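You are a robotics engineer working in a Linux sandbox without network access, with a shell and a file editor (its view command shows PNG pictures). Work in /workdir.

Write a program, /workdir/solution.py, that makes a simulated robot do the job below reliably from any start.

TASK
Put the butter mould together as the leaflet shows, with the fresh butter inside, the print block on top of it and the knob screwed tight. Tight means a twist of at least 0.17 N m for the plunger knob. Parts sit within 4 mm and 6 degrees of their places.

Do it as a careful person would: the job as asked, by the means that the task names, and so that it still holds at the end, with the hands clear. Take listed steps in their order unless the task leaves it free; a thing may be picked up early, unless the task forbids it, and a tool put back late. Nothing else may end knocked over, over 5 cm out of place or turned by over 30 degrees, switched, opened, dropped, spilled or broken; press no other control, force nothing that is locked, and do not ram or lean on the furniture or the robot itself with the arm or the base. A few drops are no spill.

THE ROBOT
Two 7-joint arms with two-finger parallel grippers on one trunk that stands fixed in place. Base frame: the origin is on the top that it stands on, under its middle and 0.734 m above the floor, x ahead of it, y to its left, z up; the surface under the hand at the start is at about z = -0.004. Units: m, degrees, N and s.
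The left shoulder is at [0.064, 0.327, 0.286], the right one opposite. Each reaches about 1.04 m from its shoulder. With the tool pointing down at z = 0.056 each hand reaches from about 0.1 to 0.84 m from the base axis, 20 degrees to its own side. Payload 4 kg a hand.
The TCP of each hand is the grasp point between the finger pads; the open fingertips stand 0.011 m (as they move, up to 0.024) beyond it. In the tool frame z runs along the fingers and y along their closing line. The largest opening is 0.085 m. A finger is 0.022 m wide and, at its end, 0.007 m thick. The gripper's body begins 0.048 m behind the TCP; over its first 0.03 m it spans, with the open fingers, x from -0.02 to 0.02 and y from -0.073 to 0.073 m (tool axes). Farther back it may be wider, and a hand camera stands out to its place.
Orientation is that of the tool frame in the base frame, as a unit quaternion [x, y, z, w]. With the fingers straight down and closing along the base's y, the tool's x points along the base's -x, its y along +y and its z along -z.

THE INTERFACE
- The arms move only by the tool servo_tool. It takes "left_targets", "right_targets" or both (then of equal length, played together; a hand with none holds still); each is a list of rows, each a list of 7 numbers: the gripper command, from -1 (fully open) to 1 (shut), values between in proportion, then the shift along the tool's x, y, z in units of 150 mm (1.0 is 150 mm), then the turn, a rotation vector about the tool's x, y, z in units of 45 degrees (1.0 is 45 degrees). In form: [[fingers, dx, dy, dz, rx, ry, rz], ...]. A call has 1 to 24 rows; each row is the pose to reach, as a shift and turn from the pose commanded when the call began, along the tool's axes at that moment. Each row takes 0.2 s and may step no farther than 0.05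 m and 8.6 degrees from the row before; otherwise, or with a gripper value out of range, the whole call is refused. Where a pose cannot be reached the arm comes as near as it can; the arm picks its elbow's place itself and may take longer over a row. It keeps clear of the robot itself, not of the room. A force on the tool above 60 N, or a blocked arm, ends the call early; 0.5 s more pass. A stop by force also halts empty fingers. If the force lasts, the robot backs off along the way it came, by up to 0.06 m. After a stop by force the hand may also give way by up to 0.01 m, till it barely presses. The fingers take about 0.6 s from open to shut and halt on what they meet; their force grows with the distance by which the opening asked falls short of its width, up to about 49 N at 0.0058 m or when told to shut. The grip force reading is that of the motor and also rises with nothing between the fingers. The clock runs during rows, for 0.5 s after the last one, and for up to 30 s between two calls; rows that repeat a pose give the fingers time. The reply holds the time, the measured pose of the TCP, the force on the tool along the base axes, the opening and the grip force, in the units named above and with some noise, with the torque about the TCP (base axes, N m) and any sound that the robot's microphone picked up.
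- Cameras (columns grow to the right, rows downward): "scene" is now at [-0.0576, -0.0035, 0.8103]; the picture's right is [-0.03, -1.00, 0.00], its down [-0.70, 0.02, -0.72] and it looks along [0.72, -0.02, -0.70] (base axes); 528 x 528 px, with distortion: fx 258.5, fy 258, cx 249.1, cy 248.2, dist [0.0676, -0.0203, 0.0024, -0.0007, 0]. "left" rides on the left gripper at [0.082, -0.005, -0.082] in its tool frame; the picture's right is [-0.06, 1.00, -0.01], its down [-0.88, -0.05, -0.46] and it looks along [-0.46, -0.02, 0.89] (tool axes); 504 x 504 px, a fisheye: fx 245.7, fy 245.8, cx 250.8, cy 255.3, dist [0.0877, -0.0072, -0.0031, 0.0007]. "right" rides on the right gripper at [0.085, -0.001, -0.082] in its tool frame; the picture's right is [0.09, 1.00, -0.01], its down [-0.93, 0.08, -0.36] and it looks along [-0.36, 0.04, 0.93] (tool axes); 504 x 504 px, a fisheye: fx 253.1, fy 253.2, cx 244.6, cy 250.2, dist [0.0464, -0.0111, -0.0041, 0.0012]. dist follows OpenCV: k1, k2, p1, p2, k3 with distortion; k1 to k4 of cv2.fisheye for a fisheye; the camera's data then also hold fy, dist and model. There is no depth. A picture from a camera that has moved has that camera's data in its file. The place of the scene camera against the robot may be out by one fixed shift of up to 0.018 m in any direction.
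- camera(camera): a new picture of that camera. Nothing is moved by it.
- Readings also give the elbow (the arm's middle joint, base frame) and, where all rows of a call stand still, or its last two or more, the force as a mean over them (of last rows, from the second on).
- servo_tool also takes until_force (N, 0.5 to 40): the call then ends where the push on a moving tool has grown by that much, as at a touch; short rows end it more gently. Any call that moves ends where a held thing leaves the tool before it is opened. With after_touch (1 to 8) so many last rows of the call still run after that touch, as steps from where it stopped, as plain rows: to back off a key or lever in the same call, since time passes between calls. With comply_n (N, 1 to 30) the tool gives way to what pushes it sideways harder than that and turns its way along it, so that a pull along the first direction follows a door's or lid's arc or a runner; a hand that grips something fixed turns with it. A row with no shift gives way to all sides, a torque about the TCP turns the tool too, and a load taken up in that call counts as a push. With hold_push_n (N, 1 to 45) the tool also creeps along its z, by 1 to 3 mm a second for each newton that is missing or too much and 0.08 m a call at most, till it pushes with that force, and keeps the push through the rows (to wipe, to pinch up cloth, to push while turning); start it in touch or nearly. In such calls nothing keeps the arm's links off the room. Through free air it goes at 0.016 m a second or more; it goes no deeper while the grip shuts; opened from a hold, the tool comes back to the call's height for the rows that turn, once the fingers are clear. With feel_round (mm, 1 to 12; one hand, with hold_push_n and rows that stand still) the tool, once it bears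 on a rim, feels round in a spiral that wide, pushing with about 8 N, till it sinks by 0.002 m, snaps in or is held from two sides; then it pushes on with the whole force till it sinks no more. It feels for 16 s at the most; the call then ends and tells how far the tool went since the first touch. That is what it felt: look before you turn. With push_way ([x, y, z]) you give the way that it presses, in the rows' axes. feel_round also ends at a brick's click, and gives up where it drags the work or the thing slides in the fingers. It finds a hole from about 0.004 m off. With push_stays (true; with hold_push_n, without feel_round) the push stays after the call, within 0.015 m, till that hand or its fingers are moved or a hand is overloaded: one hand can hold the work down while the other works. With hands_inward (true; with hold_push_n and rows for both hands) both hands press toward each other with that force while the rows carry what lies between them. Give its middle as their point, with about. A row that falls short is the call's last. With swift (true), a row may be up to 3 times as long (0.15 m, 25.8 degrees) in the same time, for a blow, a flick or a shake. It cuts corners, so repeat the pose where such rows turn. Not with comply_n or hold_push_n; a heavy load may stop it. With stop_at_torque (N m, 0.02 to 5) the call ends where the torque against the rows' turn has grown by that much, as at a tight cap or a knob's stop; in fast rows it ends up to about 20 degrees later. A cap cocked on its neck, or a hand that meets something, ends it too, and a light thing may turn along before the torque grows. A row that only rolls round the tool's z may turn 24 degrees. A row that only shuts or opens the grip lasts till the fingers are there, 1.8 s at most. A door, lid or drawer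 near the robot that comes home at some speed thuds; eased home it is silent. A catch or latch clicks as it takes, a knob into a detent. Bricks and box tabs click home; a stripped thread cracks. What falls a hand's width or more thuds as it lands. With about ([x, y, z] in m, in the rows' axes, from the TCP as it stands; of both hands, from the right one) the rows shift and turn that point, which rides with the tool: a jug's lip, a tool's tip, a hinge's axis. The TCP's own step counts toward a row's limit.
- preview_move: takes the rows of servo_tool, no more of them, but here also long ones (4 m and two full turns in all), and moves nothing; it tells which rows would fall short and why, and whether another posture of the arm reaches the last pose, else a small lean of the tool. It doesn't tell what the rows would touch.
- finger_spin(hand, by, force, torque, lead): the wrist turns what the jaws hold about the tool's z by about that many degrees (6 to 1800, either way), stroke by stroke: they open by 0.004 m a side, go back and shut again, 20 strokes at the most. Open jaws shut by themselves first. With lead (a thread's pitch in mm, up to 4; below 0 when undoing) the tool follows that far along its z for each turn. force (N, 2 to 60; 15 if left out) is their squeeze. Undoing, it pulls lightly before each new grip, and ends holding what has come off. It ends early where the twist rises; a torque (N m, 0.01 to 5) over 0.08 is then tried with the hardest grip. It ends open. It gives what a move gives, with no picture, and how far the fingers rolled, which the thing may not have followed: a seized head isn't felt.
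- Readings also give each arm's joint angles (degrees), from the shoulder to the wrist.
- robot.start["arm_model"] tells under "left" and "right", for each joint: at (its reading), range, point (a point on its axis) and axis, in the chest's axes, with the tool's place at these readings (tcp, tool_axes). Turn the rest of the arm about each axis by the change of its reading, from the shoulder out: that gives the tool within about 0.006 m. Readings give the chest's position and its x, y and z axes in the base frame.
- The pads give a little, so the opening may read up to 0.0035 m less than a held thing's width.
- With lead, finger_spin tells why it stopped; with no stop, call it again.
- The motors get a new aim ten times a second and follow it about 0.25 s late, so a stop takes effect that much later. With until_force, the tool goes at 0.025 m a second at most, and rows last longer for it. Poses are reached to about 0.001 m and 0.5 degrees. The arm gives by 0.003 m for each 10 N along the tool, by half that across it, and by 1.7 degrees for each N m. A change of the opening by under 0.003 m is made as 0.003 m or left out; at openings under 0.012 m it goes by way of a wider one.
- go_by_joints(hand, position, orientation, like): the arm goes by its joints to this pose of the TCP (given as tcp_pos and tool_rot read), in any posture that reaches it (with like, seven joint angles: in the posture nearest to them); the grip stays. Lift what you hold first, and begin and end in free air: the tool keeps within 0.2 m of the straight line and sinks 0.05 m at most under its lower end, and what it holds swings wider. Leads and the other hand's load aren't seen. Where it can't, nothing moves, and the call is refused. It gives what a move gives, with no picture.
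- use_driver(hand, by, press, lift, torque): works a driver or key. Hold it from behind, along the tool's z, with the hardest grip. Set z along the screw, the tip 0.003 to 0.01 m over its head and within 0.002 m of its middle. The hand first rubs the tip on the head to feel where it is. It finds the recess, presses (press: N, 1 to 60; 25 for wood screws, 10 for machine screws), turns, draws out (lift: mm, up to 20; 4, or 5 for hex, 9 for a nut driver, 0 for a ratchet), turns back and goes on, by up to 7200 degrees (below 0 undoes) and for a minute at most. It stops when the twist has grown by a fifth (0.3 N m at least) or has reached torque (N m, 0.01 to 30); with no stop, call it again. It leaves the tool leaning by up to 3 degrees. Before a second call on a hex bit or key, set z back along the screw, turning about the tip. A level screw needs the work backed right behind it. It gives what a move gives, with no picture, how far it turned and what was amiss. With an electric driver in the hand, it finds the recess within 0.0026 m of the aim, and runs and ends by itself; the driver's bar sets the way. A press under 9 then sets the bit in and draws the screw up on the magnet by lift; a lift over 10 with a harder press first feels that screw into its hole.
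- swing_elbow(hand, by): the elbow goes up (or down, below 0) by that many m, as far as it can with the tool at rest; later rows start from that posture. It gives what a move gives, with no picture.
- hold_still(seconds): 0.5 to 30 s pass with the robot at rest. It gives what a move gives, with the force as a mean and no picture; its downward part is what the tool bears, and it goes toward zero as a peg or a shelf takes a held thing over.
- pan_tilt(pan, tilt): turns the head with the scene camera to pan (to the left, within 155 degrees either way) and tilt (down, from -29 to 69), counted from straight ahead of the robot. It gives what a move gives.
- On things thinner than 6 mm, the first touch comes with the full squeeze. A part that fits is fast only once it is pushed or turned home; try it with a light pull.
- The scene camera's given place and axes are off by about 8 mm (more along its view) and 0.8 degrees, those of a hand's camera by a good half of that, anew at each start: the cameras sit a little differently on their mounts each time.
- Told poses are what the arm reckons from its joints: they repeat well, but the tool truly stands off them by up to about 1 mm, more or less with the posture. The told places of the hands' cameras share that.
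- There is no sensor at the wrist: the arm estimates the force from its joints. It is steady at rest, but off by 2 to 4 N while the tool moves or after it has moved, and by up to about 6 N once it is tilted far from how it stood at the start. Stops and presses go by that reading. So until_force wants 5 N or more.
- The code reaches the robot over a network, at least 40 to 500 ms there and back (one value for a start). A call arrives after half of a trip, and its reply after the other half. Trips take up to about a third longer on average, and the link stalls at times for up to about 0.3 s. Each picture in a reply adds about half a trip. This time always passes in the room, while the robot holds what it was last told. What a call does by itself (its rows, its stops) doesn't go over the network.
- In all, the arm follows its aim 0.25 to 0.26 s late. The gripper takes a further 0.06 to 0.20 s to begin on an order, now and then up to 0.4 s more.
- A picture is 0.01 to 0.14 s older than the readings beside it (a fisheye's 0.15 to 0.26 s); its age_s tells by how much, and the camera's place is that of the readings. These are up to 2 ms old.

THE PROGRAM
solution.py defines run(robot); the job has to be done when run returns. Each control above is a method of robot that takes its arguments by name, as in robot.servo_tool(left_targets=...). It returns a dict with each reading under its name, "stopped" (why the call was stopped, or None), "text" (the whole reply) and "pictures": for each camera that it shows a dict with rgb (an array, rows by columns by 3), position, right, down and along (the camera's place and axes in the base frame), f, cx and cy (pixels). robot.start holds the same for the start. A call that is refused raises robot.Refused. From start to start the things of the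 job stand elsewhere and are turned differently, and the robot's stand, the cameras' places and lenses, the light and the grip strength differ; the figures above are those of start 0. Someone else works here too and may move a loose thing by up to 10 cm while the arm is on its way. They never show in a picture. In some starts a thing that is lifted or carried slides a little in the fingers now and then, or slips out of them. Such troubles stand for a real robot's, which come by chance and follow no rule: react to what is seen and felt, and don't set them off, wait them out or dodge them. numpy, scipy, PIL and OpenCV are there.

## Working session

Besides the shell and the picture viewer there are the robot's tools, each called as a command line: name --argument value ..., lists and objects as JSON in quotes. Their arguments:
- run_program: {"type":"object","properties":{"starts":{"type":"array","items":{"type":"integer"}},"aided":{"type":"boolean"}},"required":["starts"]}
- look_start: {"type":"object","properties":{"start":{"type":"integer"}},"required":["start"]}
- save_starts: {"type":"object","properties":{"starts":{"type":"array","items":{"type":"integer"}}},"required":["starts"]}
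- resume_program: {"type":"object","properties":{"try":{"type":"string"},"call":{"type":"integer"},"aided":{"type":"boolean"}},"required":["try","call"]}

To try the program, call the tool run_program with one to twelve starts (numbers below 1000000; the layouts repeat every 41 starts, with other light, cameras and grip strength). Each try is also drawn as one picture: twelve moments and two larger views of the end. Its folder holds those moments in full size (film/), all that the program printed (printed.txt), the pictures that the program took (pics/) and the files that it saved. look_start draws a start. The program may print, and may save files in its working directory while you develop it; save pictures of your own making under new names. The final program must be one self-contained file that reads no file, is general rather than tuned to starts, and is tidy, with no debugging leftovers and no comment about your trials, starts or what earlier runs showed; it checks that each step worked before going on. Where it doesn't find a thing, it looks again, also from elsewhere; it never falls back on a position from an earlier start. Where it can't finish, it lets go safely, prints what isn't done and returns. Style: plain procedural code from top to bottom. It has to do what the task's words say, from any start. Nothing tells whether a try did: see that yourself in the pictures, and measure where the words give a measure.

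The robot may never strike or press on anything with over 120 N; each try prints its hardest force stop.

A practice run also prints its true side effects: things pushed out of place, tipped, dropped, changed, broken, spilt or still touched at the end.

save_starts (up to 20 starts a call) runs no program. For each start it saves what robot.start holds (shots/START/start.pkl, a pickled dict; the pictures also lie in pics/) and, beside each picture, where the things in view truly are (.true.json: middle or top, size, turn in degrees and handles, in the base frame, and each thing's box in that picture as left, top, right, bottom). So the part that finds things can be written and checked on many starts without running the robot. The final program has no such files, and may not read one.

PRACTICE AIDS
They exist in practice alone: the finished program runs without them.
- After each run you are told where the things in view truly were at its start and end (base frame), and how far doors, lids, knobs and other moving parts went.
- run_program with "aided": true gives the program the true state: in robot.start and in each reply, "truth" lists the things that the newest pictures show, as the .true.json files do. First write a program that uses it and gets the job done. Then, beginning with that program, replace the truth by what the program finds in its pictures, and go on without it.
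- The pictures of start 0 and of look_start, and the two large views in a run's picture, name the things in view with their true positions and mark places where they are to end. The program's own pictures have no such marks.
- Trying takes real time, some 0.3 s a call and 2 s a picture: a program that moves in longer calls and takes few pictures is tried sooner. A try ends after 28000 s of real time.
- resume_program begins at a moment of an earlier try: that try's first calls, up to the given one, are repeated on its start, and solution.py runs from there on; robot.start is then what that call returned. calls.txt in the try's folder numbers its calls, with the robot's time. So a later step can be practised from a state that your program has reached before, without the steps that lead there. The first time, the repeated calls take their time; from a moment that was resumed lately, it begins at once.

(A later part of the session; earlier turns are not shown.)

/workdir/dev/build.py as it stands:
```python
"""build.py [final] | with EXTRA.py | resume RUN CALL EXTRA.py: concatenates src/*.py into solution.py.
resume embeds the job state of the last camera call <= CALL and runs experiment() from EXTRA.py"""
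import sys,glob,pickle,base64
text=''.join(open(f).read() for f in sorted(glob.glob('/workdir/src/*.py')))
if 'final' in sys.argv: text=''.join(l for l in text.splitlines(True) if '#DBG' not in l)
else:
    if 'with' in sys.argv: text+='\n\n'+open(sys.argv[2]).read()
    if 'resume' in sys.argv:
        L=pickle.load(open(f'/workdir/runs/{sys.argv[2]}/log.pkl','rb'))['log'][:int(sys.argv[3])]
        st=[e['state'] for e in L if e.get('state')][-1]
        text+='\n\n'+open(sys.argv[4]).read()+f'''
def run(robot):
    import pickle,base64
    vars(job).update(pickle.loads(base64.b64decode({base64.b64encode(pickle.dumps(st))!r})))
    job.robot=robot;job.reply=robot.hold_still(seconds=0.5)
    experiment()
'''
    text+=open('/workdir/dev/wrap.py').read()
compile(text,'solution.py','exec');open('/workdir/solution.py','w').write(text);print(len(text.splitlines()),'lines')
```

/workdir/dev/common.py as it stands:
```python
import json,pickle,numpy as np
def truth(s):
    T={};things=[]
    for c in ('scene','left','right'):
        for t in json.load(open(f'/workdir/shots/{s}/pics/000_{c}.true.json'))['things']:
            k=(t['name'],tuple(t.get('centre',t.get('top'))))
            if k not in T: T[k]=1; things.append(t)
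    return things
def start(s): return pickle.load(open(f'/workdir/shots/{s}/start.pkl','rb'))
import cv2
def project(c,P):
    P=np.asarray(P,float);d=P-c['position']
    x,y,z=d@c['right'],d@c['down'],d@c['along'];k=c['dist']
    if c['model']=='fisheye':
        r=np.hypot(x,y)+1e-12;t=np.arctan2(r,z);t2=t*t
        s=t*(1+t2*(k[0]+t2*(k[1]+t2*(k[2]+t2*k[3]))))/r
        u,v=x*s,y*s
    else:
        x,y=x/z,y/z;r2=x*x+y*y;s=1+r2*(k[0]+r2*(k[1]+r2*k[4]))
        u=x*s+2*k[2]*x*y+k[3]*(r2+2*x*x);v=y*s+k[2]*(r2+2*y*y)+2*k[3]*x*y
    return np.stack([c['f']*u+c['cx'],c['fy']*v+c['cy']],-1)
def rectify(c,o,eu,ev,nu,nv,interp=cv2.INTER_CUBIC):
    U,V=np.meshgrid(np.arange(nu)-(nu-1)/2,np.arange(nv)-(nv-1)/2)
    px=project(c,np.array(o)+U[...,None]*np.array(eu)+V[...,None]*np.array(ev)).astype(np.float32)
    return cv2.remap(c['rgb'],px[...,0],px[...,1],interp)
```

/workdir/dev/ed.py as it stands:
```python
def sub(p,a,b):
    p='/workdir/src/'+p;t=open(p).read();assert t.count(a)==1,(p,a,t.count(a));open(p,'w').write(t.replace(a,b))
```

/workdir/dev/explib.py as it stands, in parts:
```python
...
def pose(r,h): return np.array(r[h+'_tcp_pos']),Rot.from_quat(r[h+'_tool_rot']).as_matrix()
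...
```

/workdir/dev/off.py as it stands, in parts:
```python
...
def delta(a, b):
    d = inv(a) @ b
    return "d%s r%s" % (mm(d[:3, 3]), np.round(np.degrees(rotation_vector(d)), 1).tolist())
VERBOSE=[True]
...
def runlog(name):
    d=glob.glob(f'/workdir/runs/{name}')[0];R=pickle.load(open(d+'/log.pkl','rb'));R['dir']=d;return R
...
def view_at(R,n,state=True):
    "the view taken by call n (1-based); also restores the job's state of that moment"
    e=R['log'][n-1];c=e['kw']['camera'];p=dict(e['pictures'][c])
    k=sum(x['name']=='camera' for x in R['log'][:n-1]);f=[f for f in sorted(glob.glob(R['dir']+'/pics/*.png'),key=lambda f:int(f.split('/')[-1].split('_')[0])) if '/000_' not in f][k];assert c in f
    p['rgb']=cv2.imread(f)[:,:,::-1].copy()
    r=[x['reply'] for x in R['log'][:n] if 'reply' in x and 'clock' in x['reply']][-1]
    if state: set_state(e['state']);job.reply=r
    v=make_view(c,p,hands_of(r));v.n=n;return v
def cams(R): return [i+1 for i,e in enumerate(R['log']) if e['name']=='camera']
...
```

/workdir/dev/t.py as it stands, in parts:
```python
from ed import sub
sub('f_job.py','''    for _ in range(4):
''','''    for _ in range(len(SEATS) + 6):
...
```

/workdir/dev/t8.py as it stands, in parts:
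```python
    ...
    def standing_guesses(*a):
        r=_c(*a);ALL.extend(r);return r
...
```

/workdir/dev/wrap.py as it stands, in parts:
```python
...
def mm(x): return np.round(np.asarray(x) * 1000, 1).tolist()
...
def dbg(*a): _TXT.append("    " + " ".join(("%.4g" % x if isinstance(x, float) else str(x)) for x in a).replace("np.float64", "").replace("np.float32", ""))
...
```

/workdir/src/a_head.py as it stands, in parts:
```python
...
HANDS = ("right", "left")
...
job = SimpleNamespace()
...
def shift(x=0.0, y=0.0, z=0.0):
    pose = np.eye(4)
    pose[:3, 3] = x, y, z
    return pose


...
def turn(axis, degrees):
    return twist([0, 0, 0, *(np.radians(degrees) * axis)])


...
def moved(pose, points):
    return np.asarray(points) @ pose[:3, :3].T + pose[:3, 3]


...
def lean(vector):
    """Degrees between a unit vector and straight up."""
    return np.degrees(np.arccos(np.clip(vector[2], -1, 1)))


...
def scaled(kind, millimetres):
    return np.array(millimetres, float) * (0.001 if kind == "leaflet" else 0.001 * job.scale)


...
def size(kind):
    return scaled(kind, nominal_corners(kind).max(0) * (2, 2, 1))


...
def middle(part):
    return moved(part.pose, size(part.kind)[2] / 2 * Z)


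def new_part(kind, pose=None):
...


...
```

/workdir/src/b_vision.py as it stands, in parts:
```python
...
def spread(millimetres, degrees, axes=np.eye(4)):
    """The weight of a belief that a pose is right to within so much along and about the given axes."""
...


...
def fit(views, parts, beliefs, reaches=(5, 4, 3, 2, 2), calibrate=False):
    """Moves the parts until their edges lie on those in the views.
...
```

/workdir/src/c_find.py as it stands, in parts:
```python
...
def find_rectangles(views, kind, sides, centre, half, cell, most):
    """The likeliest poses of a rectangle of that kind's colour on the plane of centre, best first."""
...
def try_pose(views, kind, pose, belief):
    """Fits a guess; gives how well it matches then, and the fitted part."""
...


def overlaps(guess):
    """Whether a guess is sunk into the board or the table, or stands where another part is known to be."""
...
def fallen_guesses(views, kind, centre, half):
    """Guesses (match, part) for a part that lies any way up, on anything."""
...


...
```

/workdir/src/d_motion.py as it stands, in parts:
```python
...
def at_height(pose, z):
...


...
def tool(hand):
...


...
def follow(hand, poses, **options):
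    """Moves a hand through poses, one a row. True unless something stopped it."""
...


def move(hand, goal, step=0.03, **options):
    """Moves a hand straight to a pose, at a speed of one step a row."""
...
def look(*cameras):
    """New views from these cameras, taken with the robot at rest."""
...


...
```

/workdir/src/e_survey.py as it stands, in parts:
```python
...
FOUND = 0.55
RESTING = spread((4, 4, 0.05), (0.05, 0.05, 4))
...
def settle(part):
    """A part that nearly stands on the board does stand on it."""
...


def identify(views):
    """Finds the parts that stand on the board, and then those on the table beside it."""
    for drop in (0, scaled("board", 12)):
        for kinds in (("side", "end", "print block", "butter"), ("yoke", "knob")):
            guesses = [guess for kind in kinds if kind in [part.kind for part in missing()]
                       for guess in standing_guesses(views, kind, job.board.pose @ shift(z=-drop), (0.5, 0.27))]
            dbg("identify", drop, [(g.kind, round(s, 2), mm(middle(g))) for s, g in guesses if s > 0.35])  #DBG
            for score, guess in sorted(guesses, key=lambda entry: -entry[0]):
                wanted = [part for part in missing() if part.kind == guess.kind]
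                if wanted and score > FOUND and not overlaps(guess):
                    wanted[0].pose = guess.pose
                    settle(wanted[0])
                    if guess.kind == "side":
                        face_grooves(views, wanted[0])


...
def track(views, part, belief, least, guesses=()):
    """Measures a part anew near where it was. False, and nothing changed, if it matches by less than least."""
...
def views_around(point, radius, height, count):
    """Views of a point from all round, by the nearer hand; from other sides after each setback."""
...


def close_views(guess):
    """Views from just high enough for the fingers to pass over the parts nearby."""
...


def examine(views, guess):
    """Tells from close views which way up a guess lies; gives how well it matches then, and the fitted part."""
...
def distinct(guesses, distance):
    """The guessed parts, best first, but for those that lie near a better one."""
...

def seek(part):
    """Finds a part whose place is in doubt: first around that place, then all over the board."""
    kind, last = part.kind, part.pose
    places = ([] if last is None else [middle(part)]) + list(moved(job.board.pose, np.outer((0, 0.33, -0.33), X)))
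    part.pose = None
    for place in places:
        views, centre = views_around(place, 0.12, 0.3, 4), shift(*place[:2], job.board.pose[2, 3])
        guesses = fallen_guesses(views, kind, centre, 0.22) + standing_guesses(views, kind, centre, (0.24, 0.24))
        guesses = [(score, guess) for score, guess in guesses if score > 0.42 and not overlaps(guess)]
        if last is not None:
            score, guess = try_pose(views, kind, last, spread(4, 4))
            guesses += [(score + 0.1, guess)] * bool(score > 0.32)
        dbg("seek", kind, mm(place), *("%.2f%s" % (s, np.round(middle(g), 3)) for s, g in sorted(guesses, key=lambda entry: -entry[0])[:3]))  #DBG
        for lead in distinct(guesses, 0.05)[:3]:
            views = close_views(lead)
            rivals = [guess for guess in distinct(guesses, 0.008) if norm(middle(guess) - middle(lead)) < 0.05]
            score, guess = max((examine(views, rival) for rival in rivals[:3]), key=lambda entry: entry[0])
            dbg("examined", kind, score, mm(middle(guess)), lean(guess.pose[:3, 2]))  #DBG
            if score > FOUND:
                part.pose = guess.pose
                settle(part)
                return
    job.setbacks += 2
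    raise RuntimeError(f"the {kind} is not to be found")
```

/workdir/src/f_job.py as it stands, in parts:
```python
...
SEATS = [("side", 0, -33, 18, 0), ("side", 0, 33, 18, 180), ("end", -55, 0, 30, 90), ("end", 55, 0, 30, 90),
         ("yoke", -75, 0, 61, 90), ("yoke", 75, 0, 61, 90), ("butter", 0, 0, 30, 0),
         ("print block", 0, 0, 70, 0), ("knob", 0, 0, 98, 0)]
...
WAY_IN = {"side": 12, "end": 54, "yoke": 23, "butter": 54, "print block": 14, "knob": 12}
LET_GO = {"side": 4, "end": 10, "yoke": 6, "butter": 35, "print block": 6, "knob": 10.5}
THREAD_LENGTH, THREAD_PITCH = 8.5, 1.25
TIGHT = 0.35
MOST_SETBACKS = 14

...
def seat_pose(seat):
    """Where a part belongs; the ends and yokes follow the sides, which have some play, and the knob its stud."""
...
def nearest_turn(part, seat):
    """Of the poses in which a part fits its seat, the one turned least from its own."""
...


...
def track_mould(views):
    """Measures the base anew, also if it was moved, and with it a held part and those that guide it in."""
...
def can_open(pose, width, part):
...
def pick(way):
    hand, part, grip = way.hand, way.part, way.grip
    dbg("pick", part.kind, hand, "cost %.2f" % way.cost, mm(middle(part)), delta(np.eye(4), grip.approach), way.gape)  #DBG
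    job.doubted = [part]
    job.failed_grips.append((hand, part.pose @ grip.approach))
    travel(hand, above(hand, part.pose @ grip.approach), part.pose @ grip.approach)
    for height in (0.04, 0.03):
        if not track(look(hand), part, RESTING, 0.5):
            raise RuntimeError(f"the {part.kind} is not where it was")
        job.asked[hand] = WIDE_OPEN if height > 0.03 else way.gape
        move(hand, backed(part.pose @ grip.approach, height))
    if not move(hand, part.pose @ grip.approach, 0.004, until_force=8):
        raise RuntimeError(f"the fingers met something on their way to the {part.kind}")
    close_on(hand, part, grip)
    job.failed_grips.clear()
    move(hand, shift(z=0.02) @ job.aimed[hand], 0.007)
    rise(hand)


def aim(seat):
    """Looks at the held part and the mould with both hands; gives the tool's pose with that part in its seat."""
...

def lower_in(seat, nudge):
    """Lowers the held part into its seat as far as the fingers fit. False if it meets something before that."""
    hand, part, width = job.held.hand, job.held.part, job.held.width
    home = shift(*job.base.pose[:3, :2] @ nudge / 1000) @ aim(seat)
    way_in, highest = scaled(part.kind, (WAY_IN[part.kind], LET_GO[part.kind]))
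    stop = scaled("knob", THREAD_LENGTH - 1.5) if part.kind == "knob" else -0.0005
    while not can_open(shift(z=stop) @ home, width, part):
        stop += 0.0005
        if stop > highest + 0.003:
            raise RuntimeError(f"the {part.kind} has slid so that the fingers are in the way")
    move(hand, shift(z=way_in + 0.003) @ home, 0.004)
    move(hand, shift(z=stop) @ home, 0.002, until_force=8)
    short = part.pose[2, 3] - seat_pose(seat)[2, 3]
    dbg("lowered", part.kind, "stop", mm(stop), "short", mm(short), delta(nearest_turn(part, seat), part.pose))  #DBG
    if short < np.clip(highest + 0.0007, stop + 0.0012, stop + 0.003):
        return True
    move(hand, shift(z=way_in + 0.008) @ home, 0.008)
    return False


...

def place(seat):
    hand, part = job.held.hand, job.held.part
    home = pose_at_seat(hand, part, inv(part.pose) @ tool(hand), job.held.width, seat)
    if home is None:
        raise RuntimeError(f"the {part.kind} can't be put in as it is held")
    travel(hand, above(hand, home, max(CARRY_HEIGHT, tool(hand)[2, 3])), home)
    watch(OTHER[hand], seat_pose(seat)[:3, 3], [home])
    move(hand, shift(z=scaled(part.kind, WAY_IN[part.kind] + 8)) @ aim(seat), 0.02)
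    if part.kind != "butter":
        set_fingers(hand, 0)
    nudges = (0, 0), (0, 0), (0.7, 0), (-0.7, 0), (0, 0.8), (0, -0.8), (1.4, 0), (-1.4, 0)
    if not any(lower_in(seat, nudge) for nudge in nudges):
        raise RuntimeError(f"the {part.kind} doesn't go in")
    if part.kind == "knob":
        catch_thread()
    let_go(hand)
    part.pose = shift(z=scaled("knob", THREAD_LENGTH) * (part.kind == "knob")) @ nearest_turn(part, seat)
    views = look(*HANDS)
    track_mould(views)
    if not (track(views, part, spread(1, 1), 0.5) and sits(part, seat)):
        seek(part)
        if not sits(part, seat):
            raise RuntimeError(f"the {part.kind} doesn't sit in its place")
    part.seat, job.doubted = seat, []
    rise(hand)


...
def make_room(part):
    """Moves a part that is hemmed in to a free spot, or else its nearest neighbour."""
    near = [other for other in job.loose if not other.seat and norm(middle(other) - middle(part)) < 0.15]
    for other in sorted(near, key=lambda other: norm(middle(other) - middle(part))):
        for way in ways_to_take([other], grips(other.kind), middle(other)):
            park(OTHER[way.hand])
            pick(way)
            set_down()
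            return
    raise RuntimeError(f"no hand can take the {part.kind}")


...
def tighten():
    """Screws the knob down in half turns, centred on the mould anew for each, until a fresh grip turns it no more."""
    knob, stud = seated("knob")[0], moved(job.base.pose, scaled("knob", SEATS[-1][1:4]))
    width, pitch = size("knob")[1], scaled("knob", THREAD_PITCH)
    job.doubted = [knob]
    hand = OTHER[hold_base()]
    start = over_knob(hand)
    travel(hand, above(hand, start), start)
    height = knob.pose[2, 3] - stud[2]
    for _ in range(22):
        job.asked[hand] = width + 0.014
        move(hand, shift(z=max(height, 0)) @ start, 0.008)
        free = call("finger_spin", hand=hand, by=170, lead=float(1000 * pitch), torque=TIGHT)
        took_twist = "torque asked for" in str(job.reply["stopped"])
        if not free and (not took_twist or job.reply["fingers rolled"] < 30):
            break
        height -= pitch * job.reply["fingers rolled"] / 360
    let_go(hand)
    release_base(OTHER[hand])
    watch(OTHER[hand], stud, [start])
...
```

View /workdir/view/m.png

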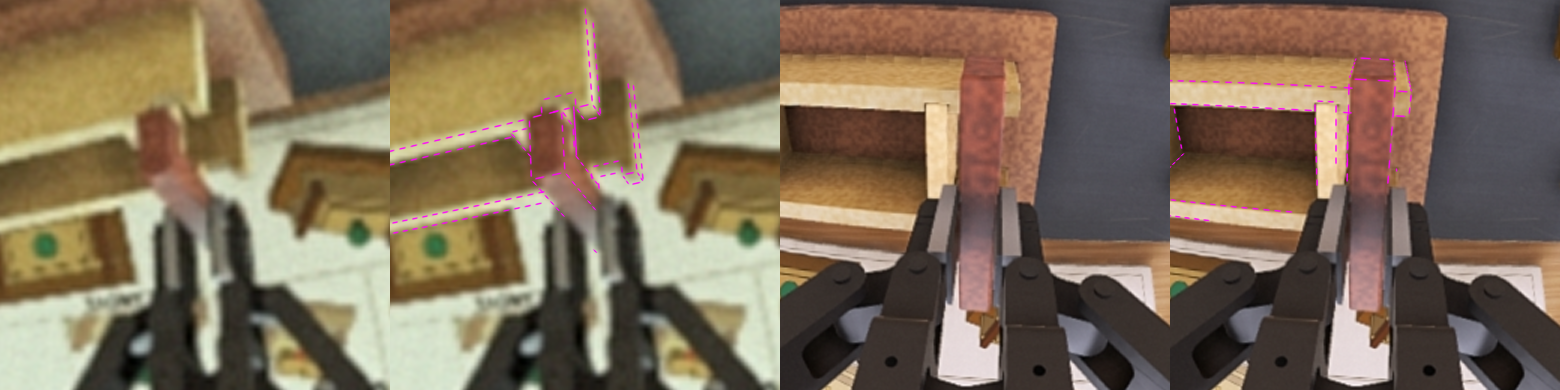

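```bash
cd /workdir && cat > dev/lows.py <<'E'
import sys,glob,re
for d in sorted(glob.glob('/workdir/runs/'+sys.argv[1])):
    print(d[-8:],*['%s %s/%s'%(m[0][0],m[1],m[2]) for m in re.findall(r'lowered (.*?) stop (\S+) short (\S+)',open(d+'/log.txt').read()) if float(m[2])>float(m[1])+1.5])
E
python3 dev/lows.py '02[45]_*'; cd dev; python3 - <<'E'
from off import *
R=runlog('025_start7')
for n in (248,254,260,266,272,278,284,290): print(R['log'][n-1]['reply']['stopped'][25:200])
E
```

```text
4_start0
4_start1 y -0.5/8.3 y -0.5/8.6 y -0.5/8.6
_start11
_start12 y 3.5/8 y 3.5/8 y 4/8.6
4_start2 y 4/7.6
4_start3 y 5/10.9 y 5/8.2
4_start7
4_start8
_start11
_start15 k 6.5/8.3
_start17 k 6.5/8.1
_start19
_start26 y 4/8.5 y 4/8.6 y 4/8.3
_start27 y 3.5/8.7
_start28 e -0.5/1.2 k 6.5/9.5
5_start3
_start38 k 6.5/8.1
5_start7 y 2.5/7.9 y 2.5/13.6 y 2.5/12.5 y 2/7.2 y 2/7.3 y 2.5/21.2 y 2.5/13 y 1.5/6.3
and): the force on the tool changed by as much as was asked; the commanded pose now lies on the row's line, as far along as the tool got
nd): the force on the tool changed by as much as was asked; the commanded pose now lies on the row's line, as far along as the tool got
and): the force on the tool changed by as much as was asked; the commanded pose now lies on the row's line, as far along as the tool got
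and): the force on the tool changed by as much as was asked; the commanded pose now lies on the row's line, as far along as the tool got
and): the force on the tool changed by as much as was asked; the commanded pose now lies on the row's line, as far along as the tool got
nd): the force on the tool changed by as much as was asked; the commanded pose now lies on the row's line, as far along as the tool got
and): the force on the tool changed by as much as was asked; the commanded pose now lies on the row's line, as far along as the tool got
and): the force on the tool changed by as much as was asked; the commanded pose now lies on the row's line, as far along as the tool got
```

```bash
cd /workdir/dev; cat > t22.py <<'E'
from off import *
VERBOSE[0]=False
for d,c in (('025_start19',(0.407,-0.319,0.016)),('025_start3',(0.177,-0.05,0.021))):
    R=runlog(d);C=cams(R)
    V=[view_at(R,n,False) for n in C[3:11]];view_at(R,C[19])
    for drop in (0,.006,.012):
        tops=find_rectangles(V,'yoke',size('yoke')[:2],job.board.pose@shift(z=size('yoke')[2]-.001-drop),(.5,.27),.002,12)
        for k,t in enumerate(tops):
            if norm(t[:2,3]-c[:2])<.02:
                near=sorted(V,key=lambda view: norm(view.told[:2, 3] - t[:2, 3]))[:8];p=t@shift(z=.001-size('yoke')[2])
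                print(d,drop,k,overlaps(new_part('yoke',p)),*['%.2f e%.0f t%.0f %d |'%(s,1000*norm(middle(g)-c),lean(g.pose[:3,2]),overlaps(g)) for s,g in (try_pose(near,'yoke',p,spread(4,a)) for a in (4,10))])
E
python3 t22.py
```

```text
025_start19 0 1 False 0.54 e3 t11 0 | 0.54 e3 t11 0 |
025_start19 0.006 1 False 0.56 e3 t10 0 | 0.55 e3 t11 0 |
025_start19 0.006 11 False 0.49 e9 t10 0 | 0.50 e8 t11 0 |
025_start19 0.012 0 True 0.54 e8 t10 1 | 0.56 e9 t12 1 |
025_start3 0 4 False 0.65 e2 t8 0 | 0.48 e5 t18 0 |
025_start3 0.006 0 False 0.73 e1 t7 0 | 0.73 e1 t7 0 |
025_start3 0.012 0 True 0.74 e1 t7 0 | 0.74 e1 t7 0 |
```

```bash
cd /workdir/dev && cat > /tmp/e.py <<'E'
import sys;sys.path.insert(0,'/workdir/dev')
from ed import sub
sub('e_survey.py','''    """Finds the parts that stand on the board, and then those on the table beside it."""
    for drop in (0, scaled("board", 12)):''','''    """Finds the parts that stand on the board, then those across its edge, then those on the table."""
    for drop in scaled("board", (0, 6, 12)):''')
t=open('/workdir/src/e_survey.py').read()
a=t.index('def seek(')
t=t[:a]+'''def finds_around(place, kind, last):
    """Yields (match, part) for what looks like that kind of part near a place, each one seen from close up."""
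    views, centre = views_around(place, 0.12, 0.3, 4), shift(*place[:2], job.board.pose[2, 3])
    guesses = fallen_guesses(views, kind, centre, 0.22) + standing_guesses(views, kind, centre, (0.24, 0.24))
    guesses = [(score, guess) for score, guess in guesses if not overlaps(guess)]
    if last is not None:
        score, guess = try_pose(views, kind, last, spread(4, 4))
        guesses.append((score + 0.1, guess))
    guesses = [(score, guess) for score, guess in guesses if score > 0.42]
    dbg("seek", kind, mm(place), *("%.2f%s" % (s, np.round(middle(g), 3)) for s, g in sorted(guesses, key=lambda entry: -entry[0])[:3]))  #DBG
    for lead in distinct(guesses, 0.05)[:3]:
        views = close_views(lead)
        rivals = [guess for guess in distinct(guesses, 0.008) if norm(middle(guess) - middle(lead)) < 0.05]
        yield max((examine(views, rival) for rival in rivals[:3]), key=lambda entry: entry[0])


def seek(part):
    """Finds a part whose place is in doubt: around that place, and unless it is plain there, all over the board."""
    last, best, pose = part.pose, FOUND, None
    places = ([] if last is None else [middle(part)]) + list(moved(job.board.pose, np.outer((0, 0.33, -0.33), X)))
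    part.pose = None
    for score, guess in (find for place in places for find in finds_around(place, part.kind, last)):
        dbg("examined", part.kind, score, mm(middle(guess)), lean(guess.pose[:3, 2]))  #DBG
        if score > 0.5 and last is not None and norm((guess.pose - last)[:2, 3]) < 0.14:
            score += 0.08
        if score > best:
            best, pose = score, guess.pose
        if best > 0.68 + 0.03 * job.setbacks:
            break
    if pose is None:
        job.setbacks += 2
        raise RuntimeError(f"the {part.kind} is not to be found")
    part.pose = pose
    settle(part)


'''
open('/workdir/src/e_survey.py','w').write(t)
sub('f_job.py','MOST_SETBACKS = 14','MOST_SETBACKS = 10')
sub('f_job.py','if not track(look(hand), part, RESTING, 0.5):','if not track(look(hand), part, RESTING, max(0.5 - 0.04 * job.setbacks, 0.35)):')
sub('f_job.py','''    part.seat, job.doubted = seat, []
''','''    part.seat, job.doubted, job.setbacks = seat, [], 0
''')
sub('f_job.py','''    raise RuntimeError(f"no hand can take the {part.kind}")''','''    job.doubted = [part]
    raise RuntimeError(f"no hand can take the {part.kind}")''')
t=open('/workdir/src/f_job.py').read()
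a=t.index('def lower_in(');b=t.index('def place(')
t=t[:a]+'''def rub(hand, centre, radius):
    """Moves the hand once round a small level circle, so that a part which bears on a rim slips off it."""
    follow(hand, [shift(*radius * turn(Z, yaw)[:3, 0]) @ centre for yaw in range(0, 400, 20)] + [centre])


def lower_in(seat, nudge):
    """Lowers the held part into its seat as far as the fingers fit. False if it sticks before that."""
    hand, part, width = job.held.hand, job.held.part, job.held.width
    home = shift(*job.base.pose[:3, :2] @ nudge / 1000) @ aim(seat)
    way_in, highest = scaled(part.kind, (WAY_IN[part.kind], LET_GO[part.kind]))
    stop = scaled("knob", THREAD_LENGTH - 1.5) if part.kind == "knob" else -0.0005
    while not can_open(shift(z=stop) @ home, width, part):
        stop += 0.0005
        if stop > highest + 0.003:
            raise RuntimeError(f"the {part.kind} has slid so that the fingers are in the way")
    move(hand, shift(z=way_in + 0.003) @ home, 0.004)
    for radius in (0,) if part.kind == "butter" else (0, 0.0015, 0.0025):
        if radius:
            rub(hand, at_height(home, tool(hand)[2, 3] - 0.002), radius)
        move(hand, shift(z=stop) @ home, 0.002, until_force=8)
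        short = part.pose[2, 3] - seat_pose(seat)[2, 3]
        dbg("lowered", part.kind, "stop", mm(stop), "short", mm(short), delta(nearest_turn(part, seat), part.pose))  #DBG
        if short < np.clip(highest + 0.0005, stop + 0.0012, stop + 0.003):
            return True
    move(hand, shift(z=way_in + 0.008) @ home, 0.008)
    return False


def catch_thread():
    """Rubs the knob round on the stud under a light push, so that it sinks onto the thread."""
    hand, knob = job.held.hand, job.held.part
    on_thread = seat_pose(SEATS[-1])[2, 3] + scaled("knob", THREAD_LENGTH)
    centre = at_height(job.aimed[hand], on_thread - 0.0015 + (tool(hand) - knob.pose)[2, 3])
    for radius in (0.0015, 0.003):
        rub(hand, centre, radius)
        dbg("rubbed", mm(knob.pose[2, 3] - on_thread))  #DBG
        if knob.pose[2, 3] < on_thread + 0.0003:
            break


'''+t[b:]
open('/workdir/src/f_job.py','w').write(t)
sub('f_job.py','nudges = (0, 0), (0, 0), (0.7, 0), (-0.7, 0), (0, 0.8), (0, -0.8), (1.4, 0), (-1.4, 0)','nudges = (0, 0), (0, 0), (0.8, 0.8), (-0.8, -0.8), (0.8, -0.8), (-0.8, 0.8)')
sub('f_job.py','''    for _ in range(22):
        job.asked[hand] = width + 0.014
''','''    on_base = inv(job.base.pose) @ start
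    for stroke in range(22):
        if stroke % 3 == 0:
            track_mould(look(*HANDS))
        job.asked[hand] = width + 0.014
''')
sub('f_job.py','move(hand, shift(z=max(height, 0)) @ start, 0.008)','move(hand, shift(z=max(height, 0)) @ job.base.pose @ on_base, 0.008)')
E
python3 /tmp/e.py; cd ..; python3 dev/build.py
```

```text
1744 lines
```

run_program --starts '[19,7,1,26,34,39,20,16]' --aided true

```text
start 19: the program ran to its end; ended at 2023 s after 856 calls; force stops 0; side effects: none; picture: runs/026_start19/film.png
truly, at the start (base frame, m): mould base middle [0.489, -0.002, 0.022], turned 93.0 degrees; long mould side middle [0.465, -0.272, 0.039], turned 93.0 degrees; short mould end middle [0.565, -0.197, 0.033], turned 93.0 degrees; yoke middle [0.407, -0.319, 0.016], turned 155.0 degrees; long mould side middle [0.434, 0.262, 0.039], turned 93.0 degrees; short mould end middle [0.542, 0.199, 0.033], turned 92.0 degrees; yoke middle [0.608, 0.314, 0.022], turned -78.0 degrees; block of fresh butter middle [0.675, -0.053, 0.027], turned -165.0 degrees; print block middle [0.706, 0.17, 0.027], turned -86.0 degrees; plunger knob middle [0.682, 0.248, 0.025], turned -31.0 degrees; butter mould leaflet middle [0.246, 0.038, 0.127], turned 97.0 degrees; black work board middle [0.548, 0.001, 0.007], turned 93.0 degrees
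truly, at the end (base frame, m): mould base middle [0.49, -0.003, 0.022], turned 93.0 degrees; long mould side middle [0.457, -0.005, 0.057], turned -87.0 degrees; short mould end middle [0.492, -0.059, 0.063], turned 93.0 degrees; yoke middle [0.485, 0.07, 0.083], turned -87.0 degrees; long mould side middle [0.522, -0.002, 0.057], turned 93.0 degrees; short mould end middle [0.486, 0.051, 0.063], turned 93.0 degrees; yoke middle [0.493, -0.078, 0.083], turned -87.0 degrees; print block middle [0.489, -0.004, 0.096], turned -86.0 degrees; plunger knob middle [0.489, -0.004, 0.122], turned 33.0 degrees
Setback: the butter is not where it was.
Setback: the butter is not where it was.
Setback: the butter is not where it was.
Setback: the butter is not where it was.
The mould is together and the knob is tight.
cpu 194 calls 856

start 7: the program ran to its end; ended at 1073 s after 532 calls; force stops 0; side effects: none; picture: runs/026_start7/film.png
truly, at the start (base frame, m): mould base middle [0.424, -0.002, 0.022], turned 47.0 degrees; long mould side middle [0.218, -0.167, 0.04], turned 47.0 degrees; short mould end middle [0.338, -0.186, 0.034], turned 47.0 degrees; yoke middle [0.244, -0.284, 0.022], turned 159.0 degrees; long mould side middle [0.573, 0.215, 0.04], turned 47.0 degrees; short mould end middle [0.602, 0.096, 0.034], turned 47.0 degrees; yoke middle [0.651, 0.197, 0.022], turned -1.0 degrees; block of fresh butter middle [0.395, -0.269, 0.027], turned 50.0 degrees; print block middle [0.548, -0.136, 0.027], turned 2.0 degrees; plunger knob middle [0.486, 0.208, 0.026], turned 142.0 degrees; black work board middle [0.466, -0.042, 0.008], turned 47.0 degrees; butter mould leaflet middle [0.242, 0.146, 0.129], turned 47.0 degrees
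truly, at the end (base frame, m): mould base middle [0.425, -0.003, 0.022], turned 47.0 degrees; long mould side middle [0.402, 0.019, 0.057], turned -133.0 degrees; short mould end middle [0.389, -0.043, 0.063], turned 46.0 degrees; yoke middle [0.475, 0.05, 0.082], turned -133.0 degrees; long mould side middle [0.448, -0.026, 0.057], turned 47.0 degrees; short mould end middle [0.462, 0.036, 0.063], turned 46.0 degrees; yoke middle [0.375, -0.056, 0.082], turned 47.0 degrees; print block middle [0.425, -0.004, 0.095], turned 47.0 degrees; plunger knob middle [0.425, -0.004, 0.121], turned 167.0 degrees
Setback: the side slipped out of the fingers.
Setback: the yoke slipped out of the fingers.
The mould is together and the knob is tight.
cpu 59 calls 532

start 1: the program ran to its end; ended at 999 s after 420 calls; force stops 0; side effects: none; picture: runs/026_start1/film.png
truly, at the start (base frame, m): mould base middle [0.472, -0.028, 0.018], turned 92.0 degrees; long mould side middle [0.442, -0.289, 0.035], turned 92.0 degrees; short mould end middle [0.541, -0.219, 0.029], turned 92.0 degrees; yoke middle [0.627, -0.242, 0.018], turned 91.0 degrees; long mould side middle [0.425, 0.231, 0.035], turned 92.0 degrees; short mould end middle [0.55, 0.151, 0.029], turned -79.0 degrees; yoke middle [0.542, 0.271, 0.018], turned -143.0 degrees; block of fresh butter middle [0.615, -0.329, 0.023], turned 135.0 degrees; print block middle [0.677, 0.012, 0.023], turned -50.0 degrees; plunger knob middle [0.593, 0.198, 0.021], turned 18.0 degrees; black work board middle [0.53, -0.026, 0.003], turned 92.0 degrees; butter mould leaflet middle [0.221, 0.037, 0.124], turned 88.0 degrees
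truly, at the end (base frame, m): mould base middle [0.473, -0.029, 0.018], turned 92.0 degrees; long mould side middle [0.442, -0.03, 0.053], turned -88.0 degrees; short mould end middle [0.475, -0.083, 0.058], turned 91.0 degrees; yoke middle [0.475, -0.101, 0.078], turned 92.0 degrees; long mould side middle [0.505, -0.029, 0.053], turned 92.0 degrees; short mould end middle [0.471, 0.024, 0.058], turned -89.0 degrees; yoke middle [0.471, 0.043, 0.078], turned -89.0 degrees; print block middle [0.474, -0.03, 0.09], turned -88.0 degrees; plunger knob middle [0.474, -0.03, 0.116], turned 4.0 degrees
The mould is together and the knob is tight.
cpu 35 calls 420

start 26: the program ran to its end; ended at 836 s after 404 calls; force stops 0; side effects: none; picture: runs/026_start26/film.png
truly, at the start (base frame, m): mould base middle [0.497, 0.009, 0.021], turned 94.0 degrees; long mould side middle [0.475, -0.262, 0.039], turned -86.0 degrees; short mould end middle [0.574, -0.186, 0.033], turned -86.0 degrees; yoke middle [0.689, -0.184, 0.021], turned -37.0 degrees; long mould side middle [0.414, 0.29, 0.039], turned 95.0 degrees; short mould end middle [0.548, 0.211, 0.033], turned -86.0 degrees; yoke middle [0.487, 0.313, 0.021], turned 175.0 degrees; block of fresh butter middle [0.704, 0.056, 0.026], turned 21.0 degrees; print block middle [0.702, -0.07, 0.026], turned 58.0 degrees; plunger knob middle [0.656, 0.199, 0.024], turned -178.0 degrees; black work board middle [0.556, 0.013, 0.006], turned 94.0 degrees; butter mould leaflet middle [0.239, 0.052, 0.127], turned 90.0 degrees
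truly, at the end (base frame, m): mould base middle [0.497, 0.008, 0.021], turned 94.0 degrees; long mould side middle [0.53, 0.009, 0.057], turned 94.0 degrees; short mould end middle [0.5, -0.047, 0.063], turned -87.0 degrees; yoke middle [0.502, -0.066, 0.083], turned -86.0 degrees; long mould side middle [0.465, 0.006, 0.057], turned -86.0 degrees; short mould end middle [0.494, 0.063, 0.063], turned -87.0 degrees; yoke middle [0.492, 0.083, 0.083], turned 94.0 degrees; print block middle [0.498, 0.009, 0.096], turned 94.0 degrees; plunger knob middle [0.498, 0.009, 0.122], turned 114.0 degrees
The mould is together and the knob is tight.
cpu 35 calls 404

start 34: the program ran to its end; ended at 1576 s after 655 calls; force stops 0; side effects: butter pat broken; picture: runs/026_start34/film.png
truly, at the start (base frame, m): mould base middle [0.423, -0.007, 0.024], turned 43.0 degrees; long mould side middle [0.205, -0.16, 0.041], turned 43.0 degrees; short mould end middle [0.325, -0.187, 0.035], turned -137.0 degrees; yoke middle [0.199, -0.254, 0.024], turned 169.0 degrees; long mould side middle [0.587, 0.202, 0.041], turned 43.0 degrees; short mould end middle [0.608, 0.081, 0.035], turned -137.0 degrees; yoke middle [0.704, 0.2, 0.024], turned -134.0 degrees; block of fresh butter middle [0.456, -0.226, 0.028], turned -42.0 degrees; print block middle [0.389, -0.292, 0.028], turned -176.0 degrees; plunger knob middle [0.656, 0.079, 0.027], turned 144.0 degrees; butter mould leaflet middle [0.254, 0.159, 0.13], turned 44.0 degrees; black work board middle [0.463, -0.05, 0.009], turned 43.0 degrees
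truly, at the end (base frame, m): mould base middle [0.423, -0.007, 0.024], turned 43.0 degrees; long mould side middle [0.401, 0.016, 0.059], turned -136.0 degrees; short mould end middle [0.384, -0.045, 0.064], turned -136.0 degrees; yoke middle [0.476, 0.043, 0.084], turned -137.0 degrees; long mould side middle [0.445, -0.031, 0.059], turned 44.0 degrees; short mould end middle [0.462, 0.029, 0.064], turned -136.0 degrees; yoke middle [0.37, -0.058, 0.084], turned -136.0 degrees; block of fresh butter middle [0.456, -0.226, 0.028], turned -42.0 degrees; print block middle [0.389, -0.292, 0.028], turned -176.0 degrees; plunger knob middle [0.656, 0.079, 0.027], turned 144.0 degrees
Setback: the butter is not where it was.
Setback: the fingers missed the butter.
Setback: the right arm finds no way to [ 0.19 -0.28  0.22].
Setback: the butter is not to be found.
Setback: the butter is not to be found.
Setback: the butter is not to be found.
Not done: butter not in its place, print block not in its place, knob not in its place, knob not tight.
cpu 175 calls 655

start 39: the program ran to its end; ended at 1192 s after 565 calls; force stops 0; side effects: none; picture: runs/026_start39/film.png
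truly, at the start (base frame, m): mould base middle [0.419, 0.01, 0.023], turned 45.0 degrees; long mould side middle [0.207, -0.148, 0.04], turned 45.0 degrees; short mould end middle [0.327, -0.172, 0.034], turned 45.0 degrees; yoke middle [0.252, -0.252, 0.023], turned -66.0 degrees; long mould side middle [0.576, 0.222, 0.04], turned 45.0 degrees; short mould end middle [0.6, 0.102, 0.034], turned -135.0 degrees; yoke middle [0.747, 0.121, 0.023], turned 127.0 degrees; block of fresh butter middle [0.454, -0.172, 0.028], turned 79.0 degrees; print block middle [0.58, -0.093, 0.028], turned 37.0 degrees; plunger knob middle [0.622, 0.125, 0.026], turned 136.0 degrees; butter mould leaflet middle [0.264, 0.213, 0.129], turned 46.0 degrees; black work board middle [0.46, -0.031, 0.008], turned 45.0 degrees
truly, at the end (base frame, m): mould base middle [0.42, 0.009, 0.023], turned 45.0 degrees; long mould side middle [0.398, 0.031, 0.058], turned -135.0 degrees; short mould end middle [0.382, -0.029, 0.063], turned 45.0 degrees; yoke middle [0.369, -0.043, 0.083], turned 45.0 degrees; long mould side middle [0.443, -0.014, 0.058], turned 45.0 degrees; short mould end middle [0.458, 0.046, 0.063], turned -135.0 degrees; yoke middle [0.471, 0.06, 0.083], turned 45.0 degrees; print block middle [0.42, 0.008, 0.095], turned 46.0 degrees; plunger knob middle [0.42, 0.008, 0.121], turned -122.0 degrees; butter mould leaflet middle [0.264, 0.213, 0.129], turned 46.0 degrees
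Setback: the end slipped out of the fingers.
Setback: the yoke slipped out of the fingers.
Setback: the print block slipped out of the fingers.
Setback: the print block is not where it was.
The mould is together and the knob is tight.
cpu 75 calls 565

start 20: the program ran to its end; ended at 763 s after 399 calls; force stops 0; side effects: none; picture: runs/026_start20/film.png
truly, at the start (base frame, m): mould base middle [0.411, 0.006, 0.024], turned 38.0 degrees; long mould side middle [0.182, -0.126, 0.041], turned 38.0 degrees; short mould end middle [0.298, -0.164, 0.036], turned 38.0 degrees; yoke middle [0.338, -0.29, 0.024], turned 104.0 degrees; long mould side middle [0.602, 0.175, 0.041], turned 44.0 degrees; short mould end middle [0.608, 0.1, 0.036], turned -125.0 degrees; yoke middle [0.783, 0.096, 0.024], turned -100.0 degrees; block of fresh butter middle [0.563, -0.09, 0.029], turned -145.0 degrees; print block middle [0.466, -0.192, 0.029], turned 159.0 degrees; plunger knob middle [0.674, -0.037, 0.027], turned -67.0 degrees; butter mould leaflet middle [0.235, 0.168, 0.13], turned 36.0 degrees; black work board middle [0.447, -0.04, 0.009], turned 38.0 degrees
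truly, at the end (base frame, m): mould base middle [0.413, 0.005, 0.024], turned 38.0 degrees; long mould side middle [0.393, 0.03, 0.059], turned -142.0 degrees; short mould end middle [0.37, -0.028, 0.065], turned -142.0 degrees; yoke middle [0.356, -0.04, 0.084], turned -142.0 degrees; long mould side middle [0.432, -0.021, 0.059], turned 38.0 degrees; short mould end middle [0.455, 0.038, 0.065], turned -142.0 degrees; yoke middle [0.47, 0.05, 0.084], turned -142.0 degrees; print block middle [0.413, 0.005, 0.097], turned -143.0 degrees; plunger knob middle [0.413, 0.005, 0.122], turned 119.0 degrees
The mould is together and the knob is tight.
cpu 35 calls 399

start 16: the program ran to its end; ended at 776 s after 398 calls; force stops 0; side effects: none; picture: runs/026_start16/film.png
truly, at the start (base frame, m): mould base middle [0.434, 0.027, 0.021], turned 48.0 degrees; long mould side middle [0.231, -0.139, 0.038], turned 48.0 degrees; short mould end middle [0.351, -0.157, 0.032], turned 48.0 degrees; yoke middle [0.288, -0.166, 0.021], turned -5.0 degrees; long mould side middle [0.598, 0.227, 0.038], turned 39.0 degrees; short mould end middle [0.61, 0.128, 0.032], turned -132.0 degrees; yoke middle [0.689, 0.22, 0.021], turned -40.0 degrees; block of fresh butter middle [0.541, -0.158, 0.026], turned 23.0 degrees; print block middle [0.634, 0.002, 0.026], turned 69.0 degrees; plunger knob middle [0.626, -0.109, 0.013], turned 8.0 degrees; butter mould leaflet middle [0.269, 0.208, 0.127], turned 43.0 degrees; black work board middle [0.477, -0.011, 0.006], turned 48.0 degrees
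truly, at the end (base frame, m): mould base middle [0.436, 0.027, 0.021], turned 47.0 degrees; long mould side middle [0.459, 0.005, 0.055], turned 47.0 degrees; short mould end middle [0.399, -0.013, 0.061], turned 46.0 degrees; yoke middle [0.386, -0.026, 0.08], turned -133.0 degrees; long mould side middle [0.413, 0.049, 0.055], turned -133.0 degrees; short mould end middle [0.472, 0.066, 0.061], turned -134.0 degrees; yoke middle [0.485, 0.08, 0.08], turned -133.0 degrees; print block middle [0.435, 0.026, 0.093], turned 47.0 degrees; plunger knob middle [0.435, 0.026, 0.119], turned 49.0 degrees; butter mould leaflet middle [0.269, 0.208, 0.127], turned 43.0 degrees
The mould is together and the knob is tight.
cpu 36 calls 398
```

```bash
cd /workdir && ls && ls runs | tail -20 && wc -l src/* && cat dev/tr.py
```

```text
dev
pics
runs
shots
solution.py
src
start0
view
024_start7
024_start8
025_start11
025_start15
025_start17
025_start19
025_start26
025_start27
025_start28
025_start3
025_start38
025_start7
026_start1
026_start16
026_start19
026_start20
026_start26
026_start34
026_start39
026_start7
  234 src/a_head.py
  275 src/b_vision.py
  228 src/c_find.py
  237 src/d_motion.py
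  186 src/e_survey.py
  544 src/f_job.py
 1704 total
"tr.py RUN [before after]: log around each TROUBLE"
import sys,glob
b,a=(int(sys.argv[2]),int(sys.argv[3])) if len(sys.argv)>2 else (8,6)
for d in sorted(glob.glob('/workdir/runs/'+sys.argv[1])):
    L=[l for l in open(d+'/log.txt').read().split('\n') if ' camera [' not in l and 'guides' not in l and 'identify 0 []' not in l and not ('identify' in l and l.endswith('[]'))]
    print('=====',d);last=-1;n=0
    for i,l in enumerate(L):
        if 'TROUBLE' in l and (len(sys.argv)<5 or sys.argv[4] in l):
            n+=1
            if len(sys.argv)>5 and n>int(sys.argv[5]): break
            if i-b>last+1: print('  ...')
            for j in range(max(last+1,i-b),min(len(L),i+a+1)): print(L[j][:230]);last=j
```

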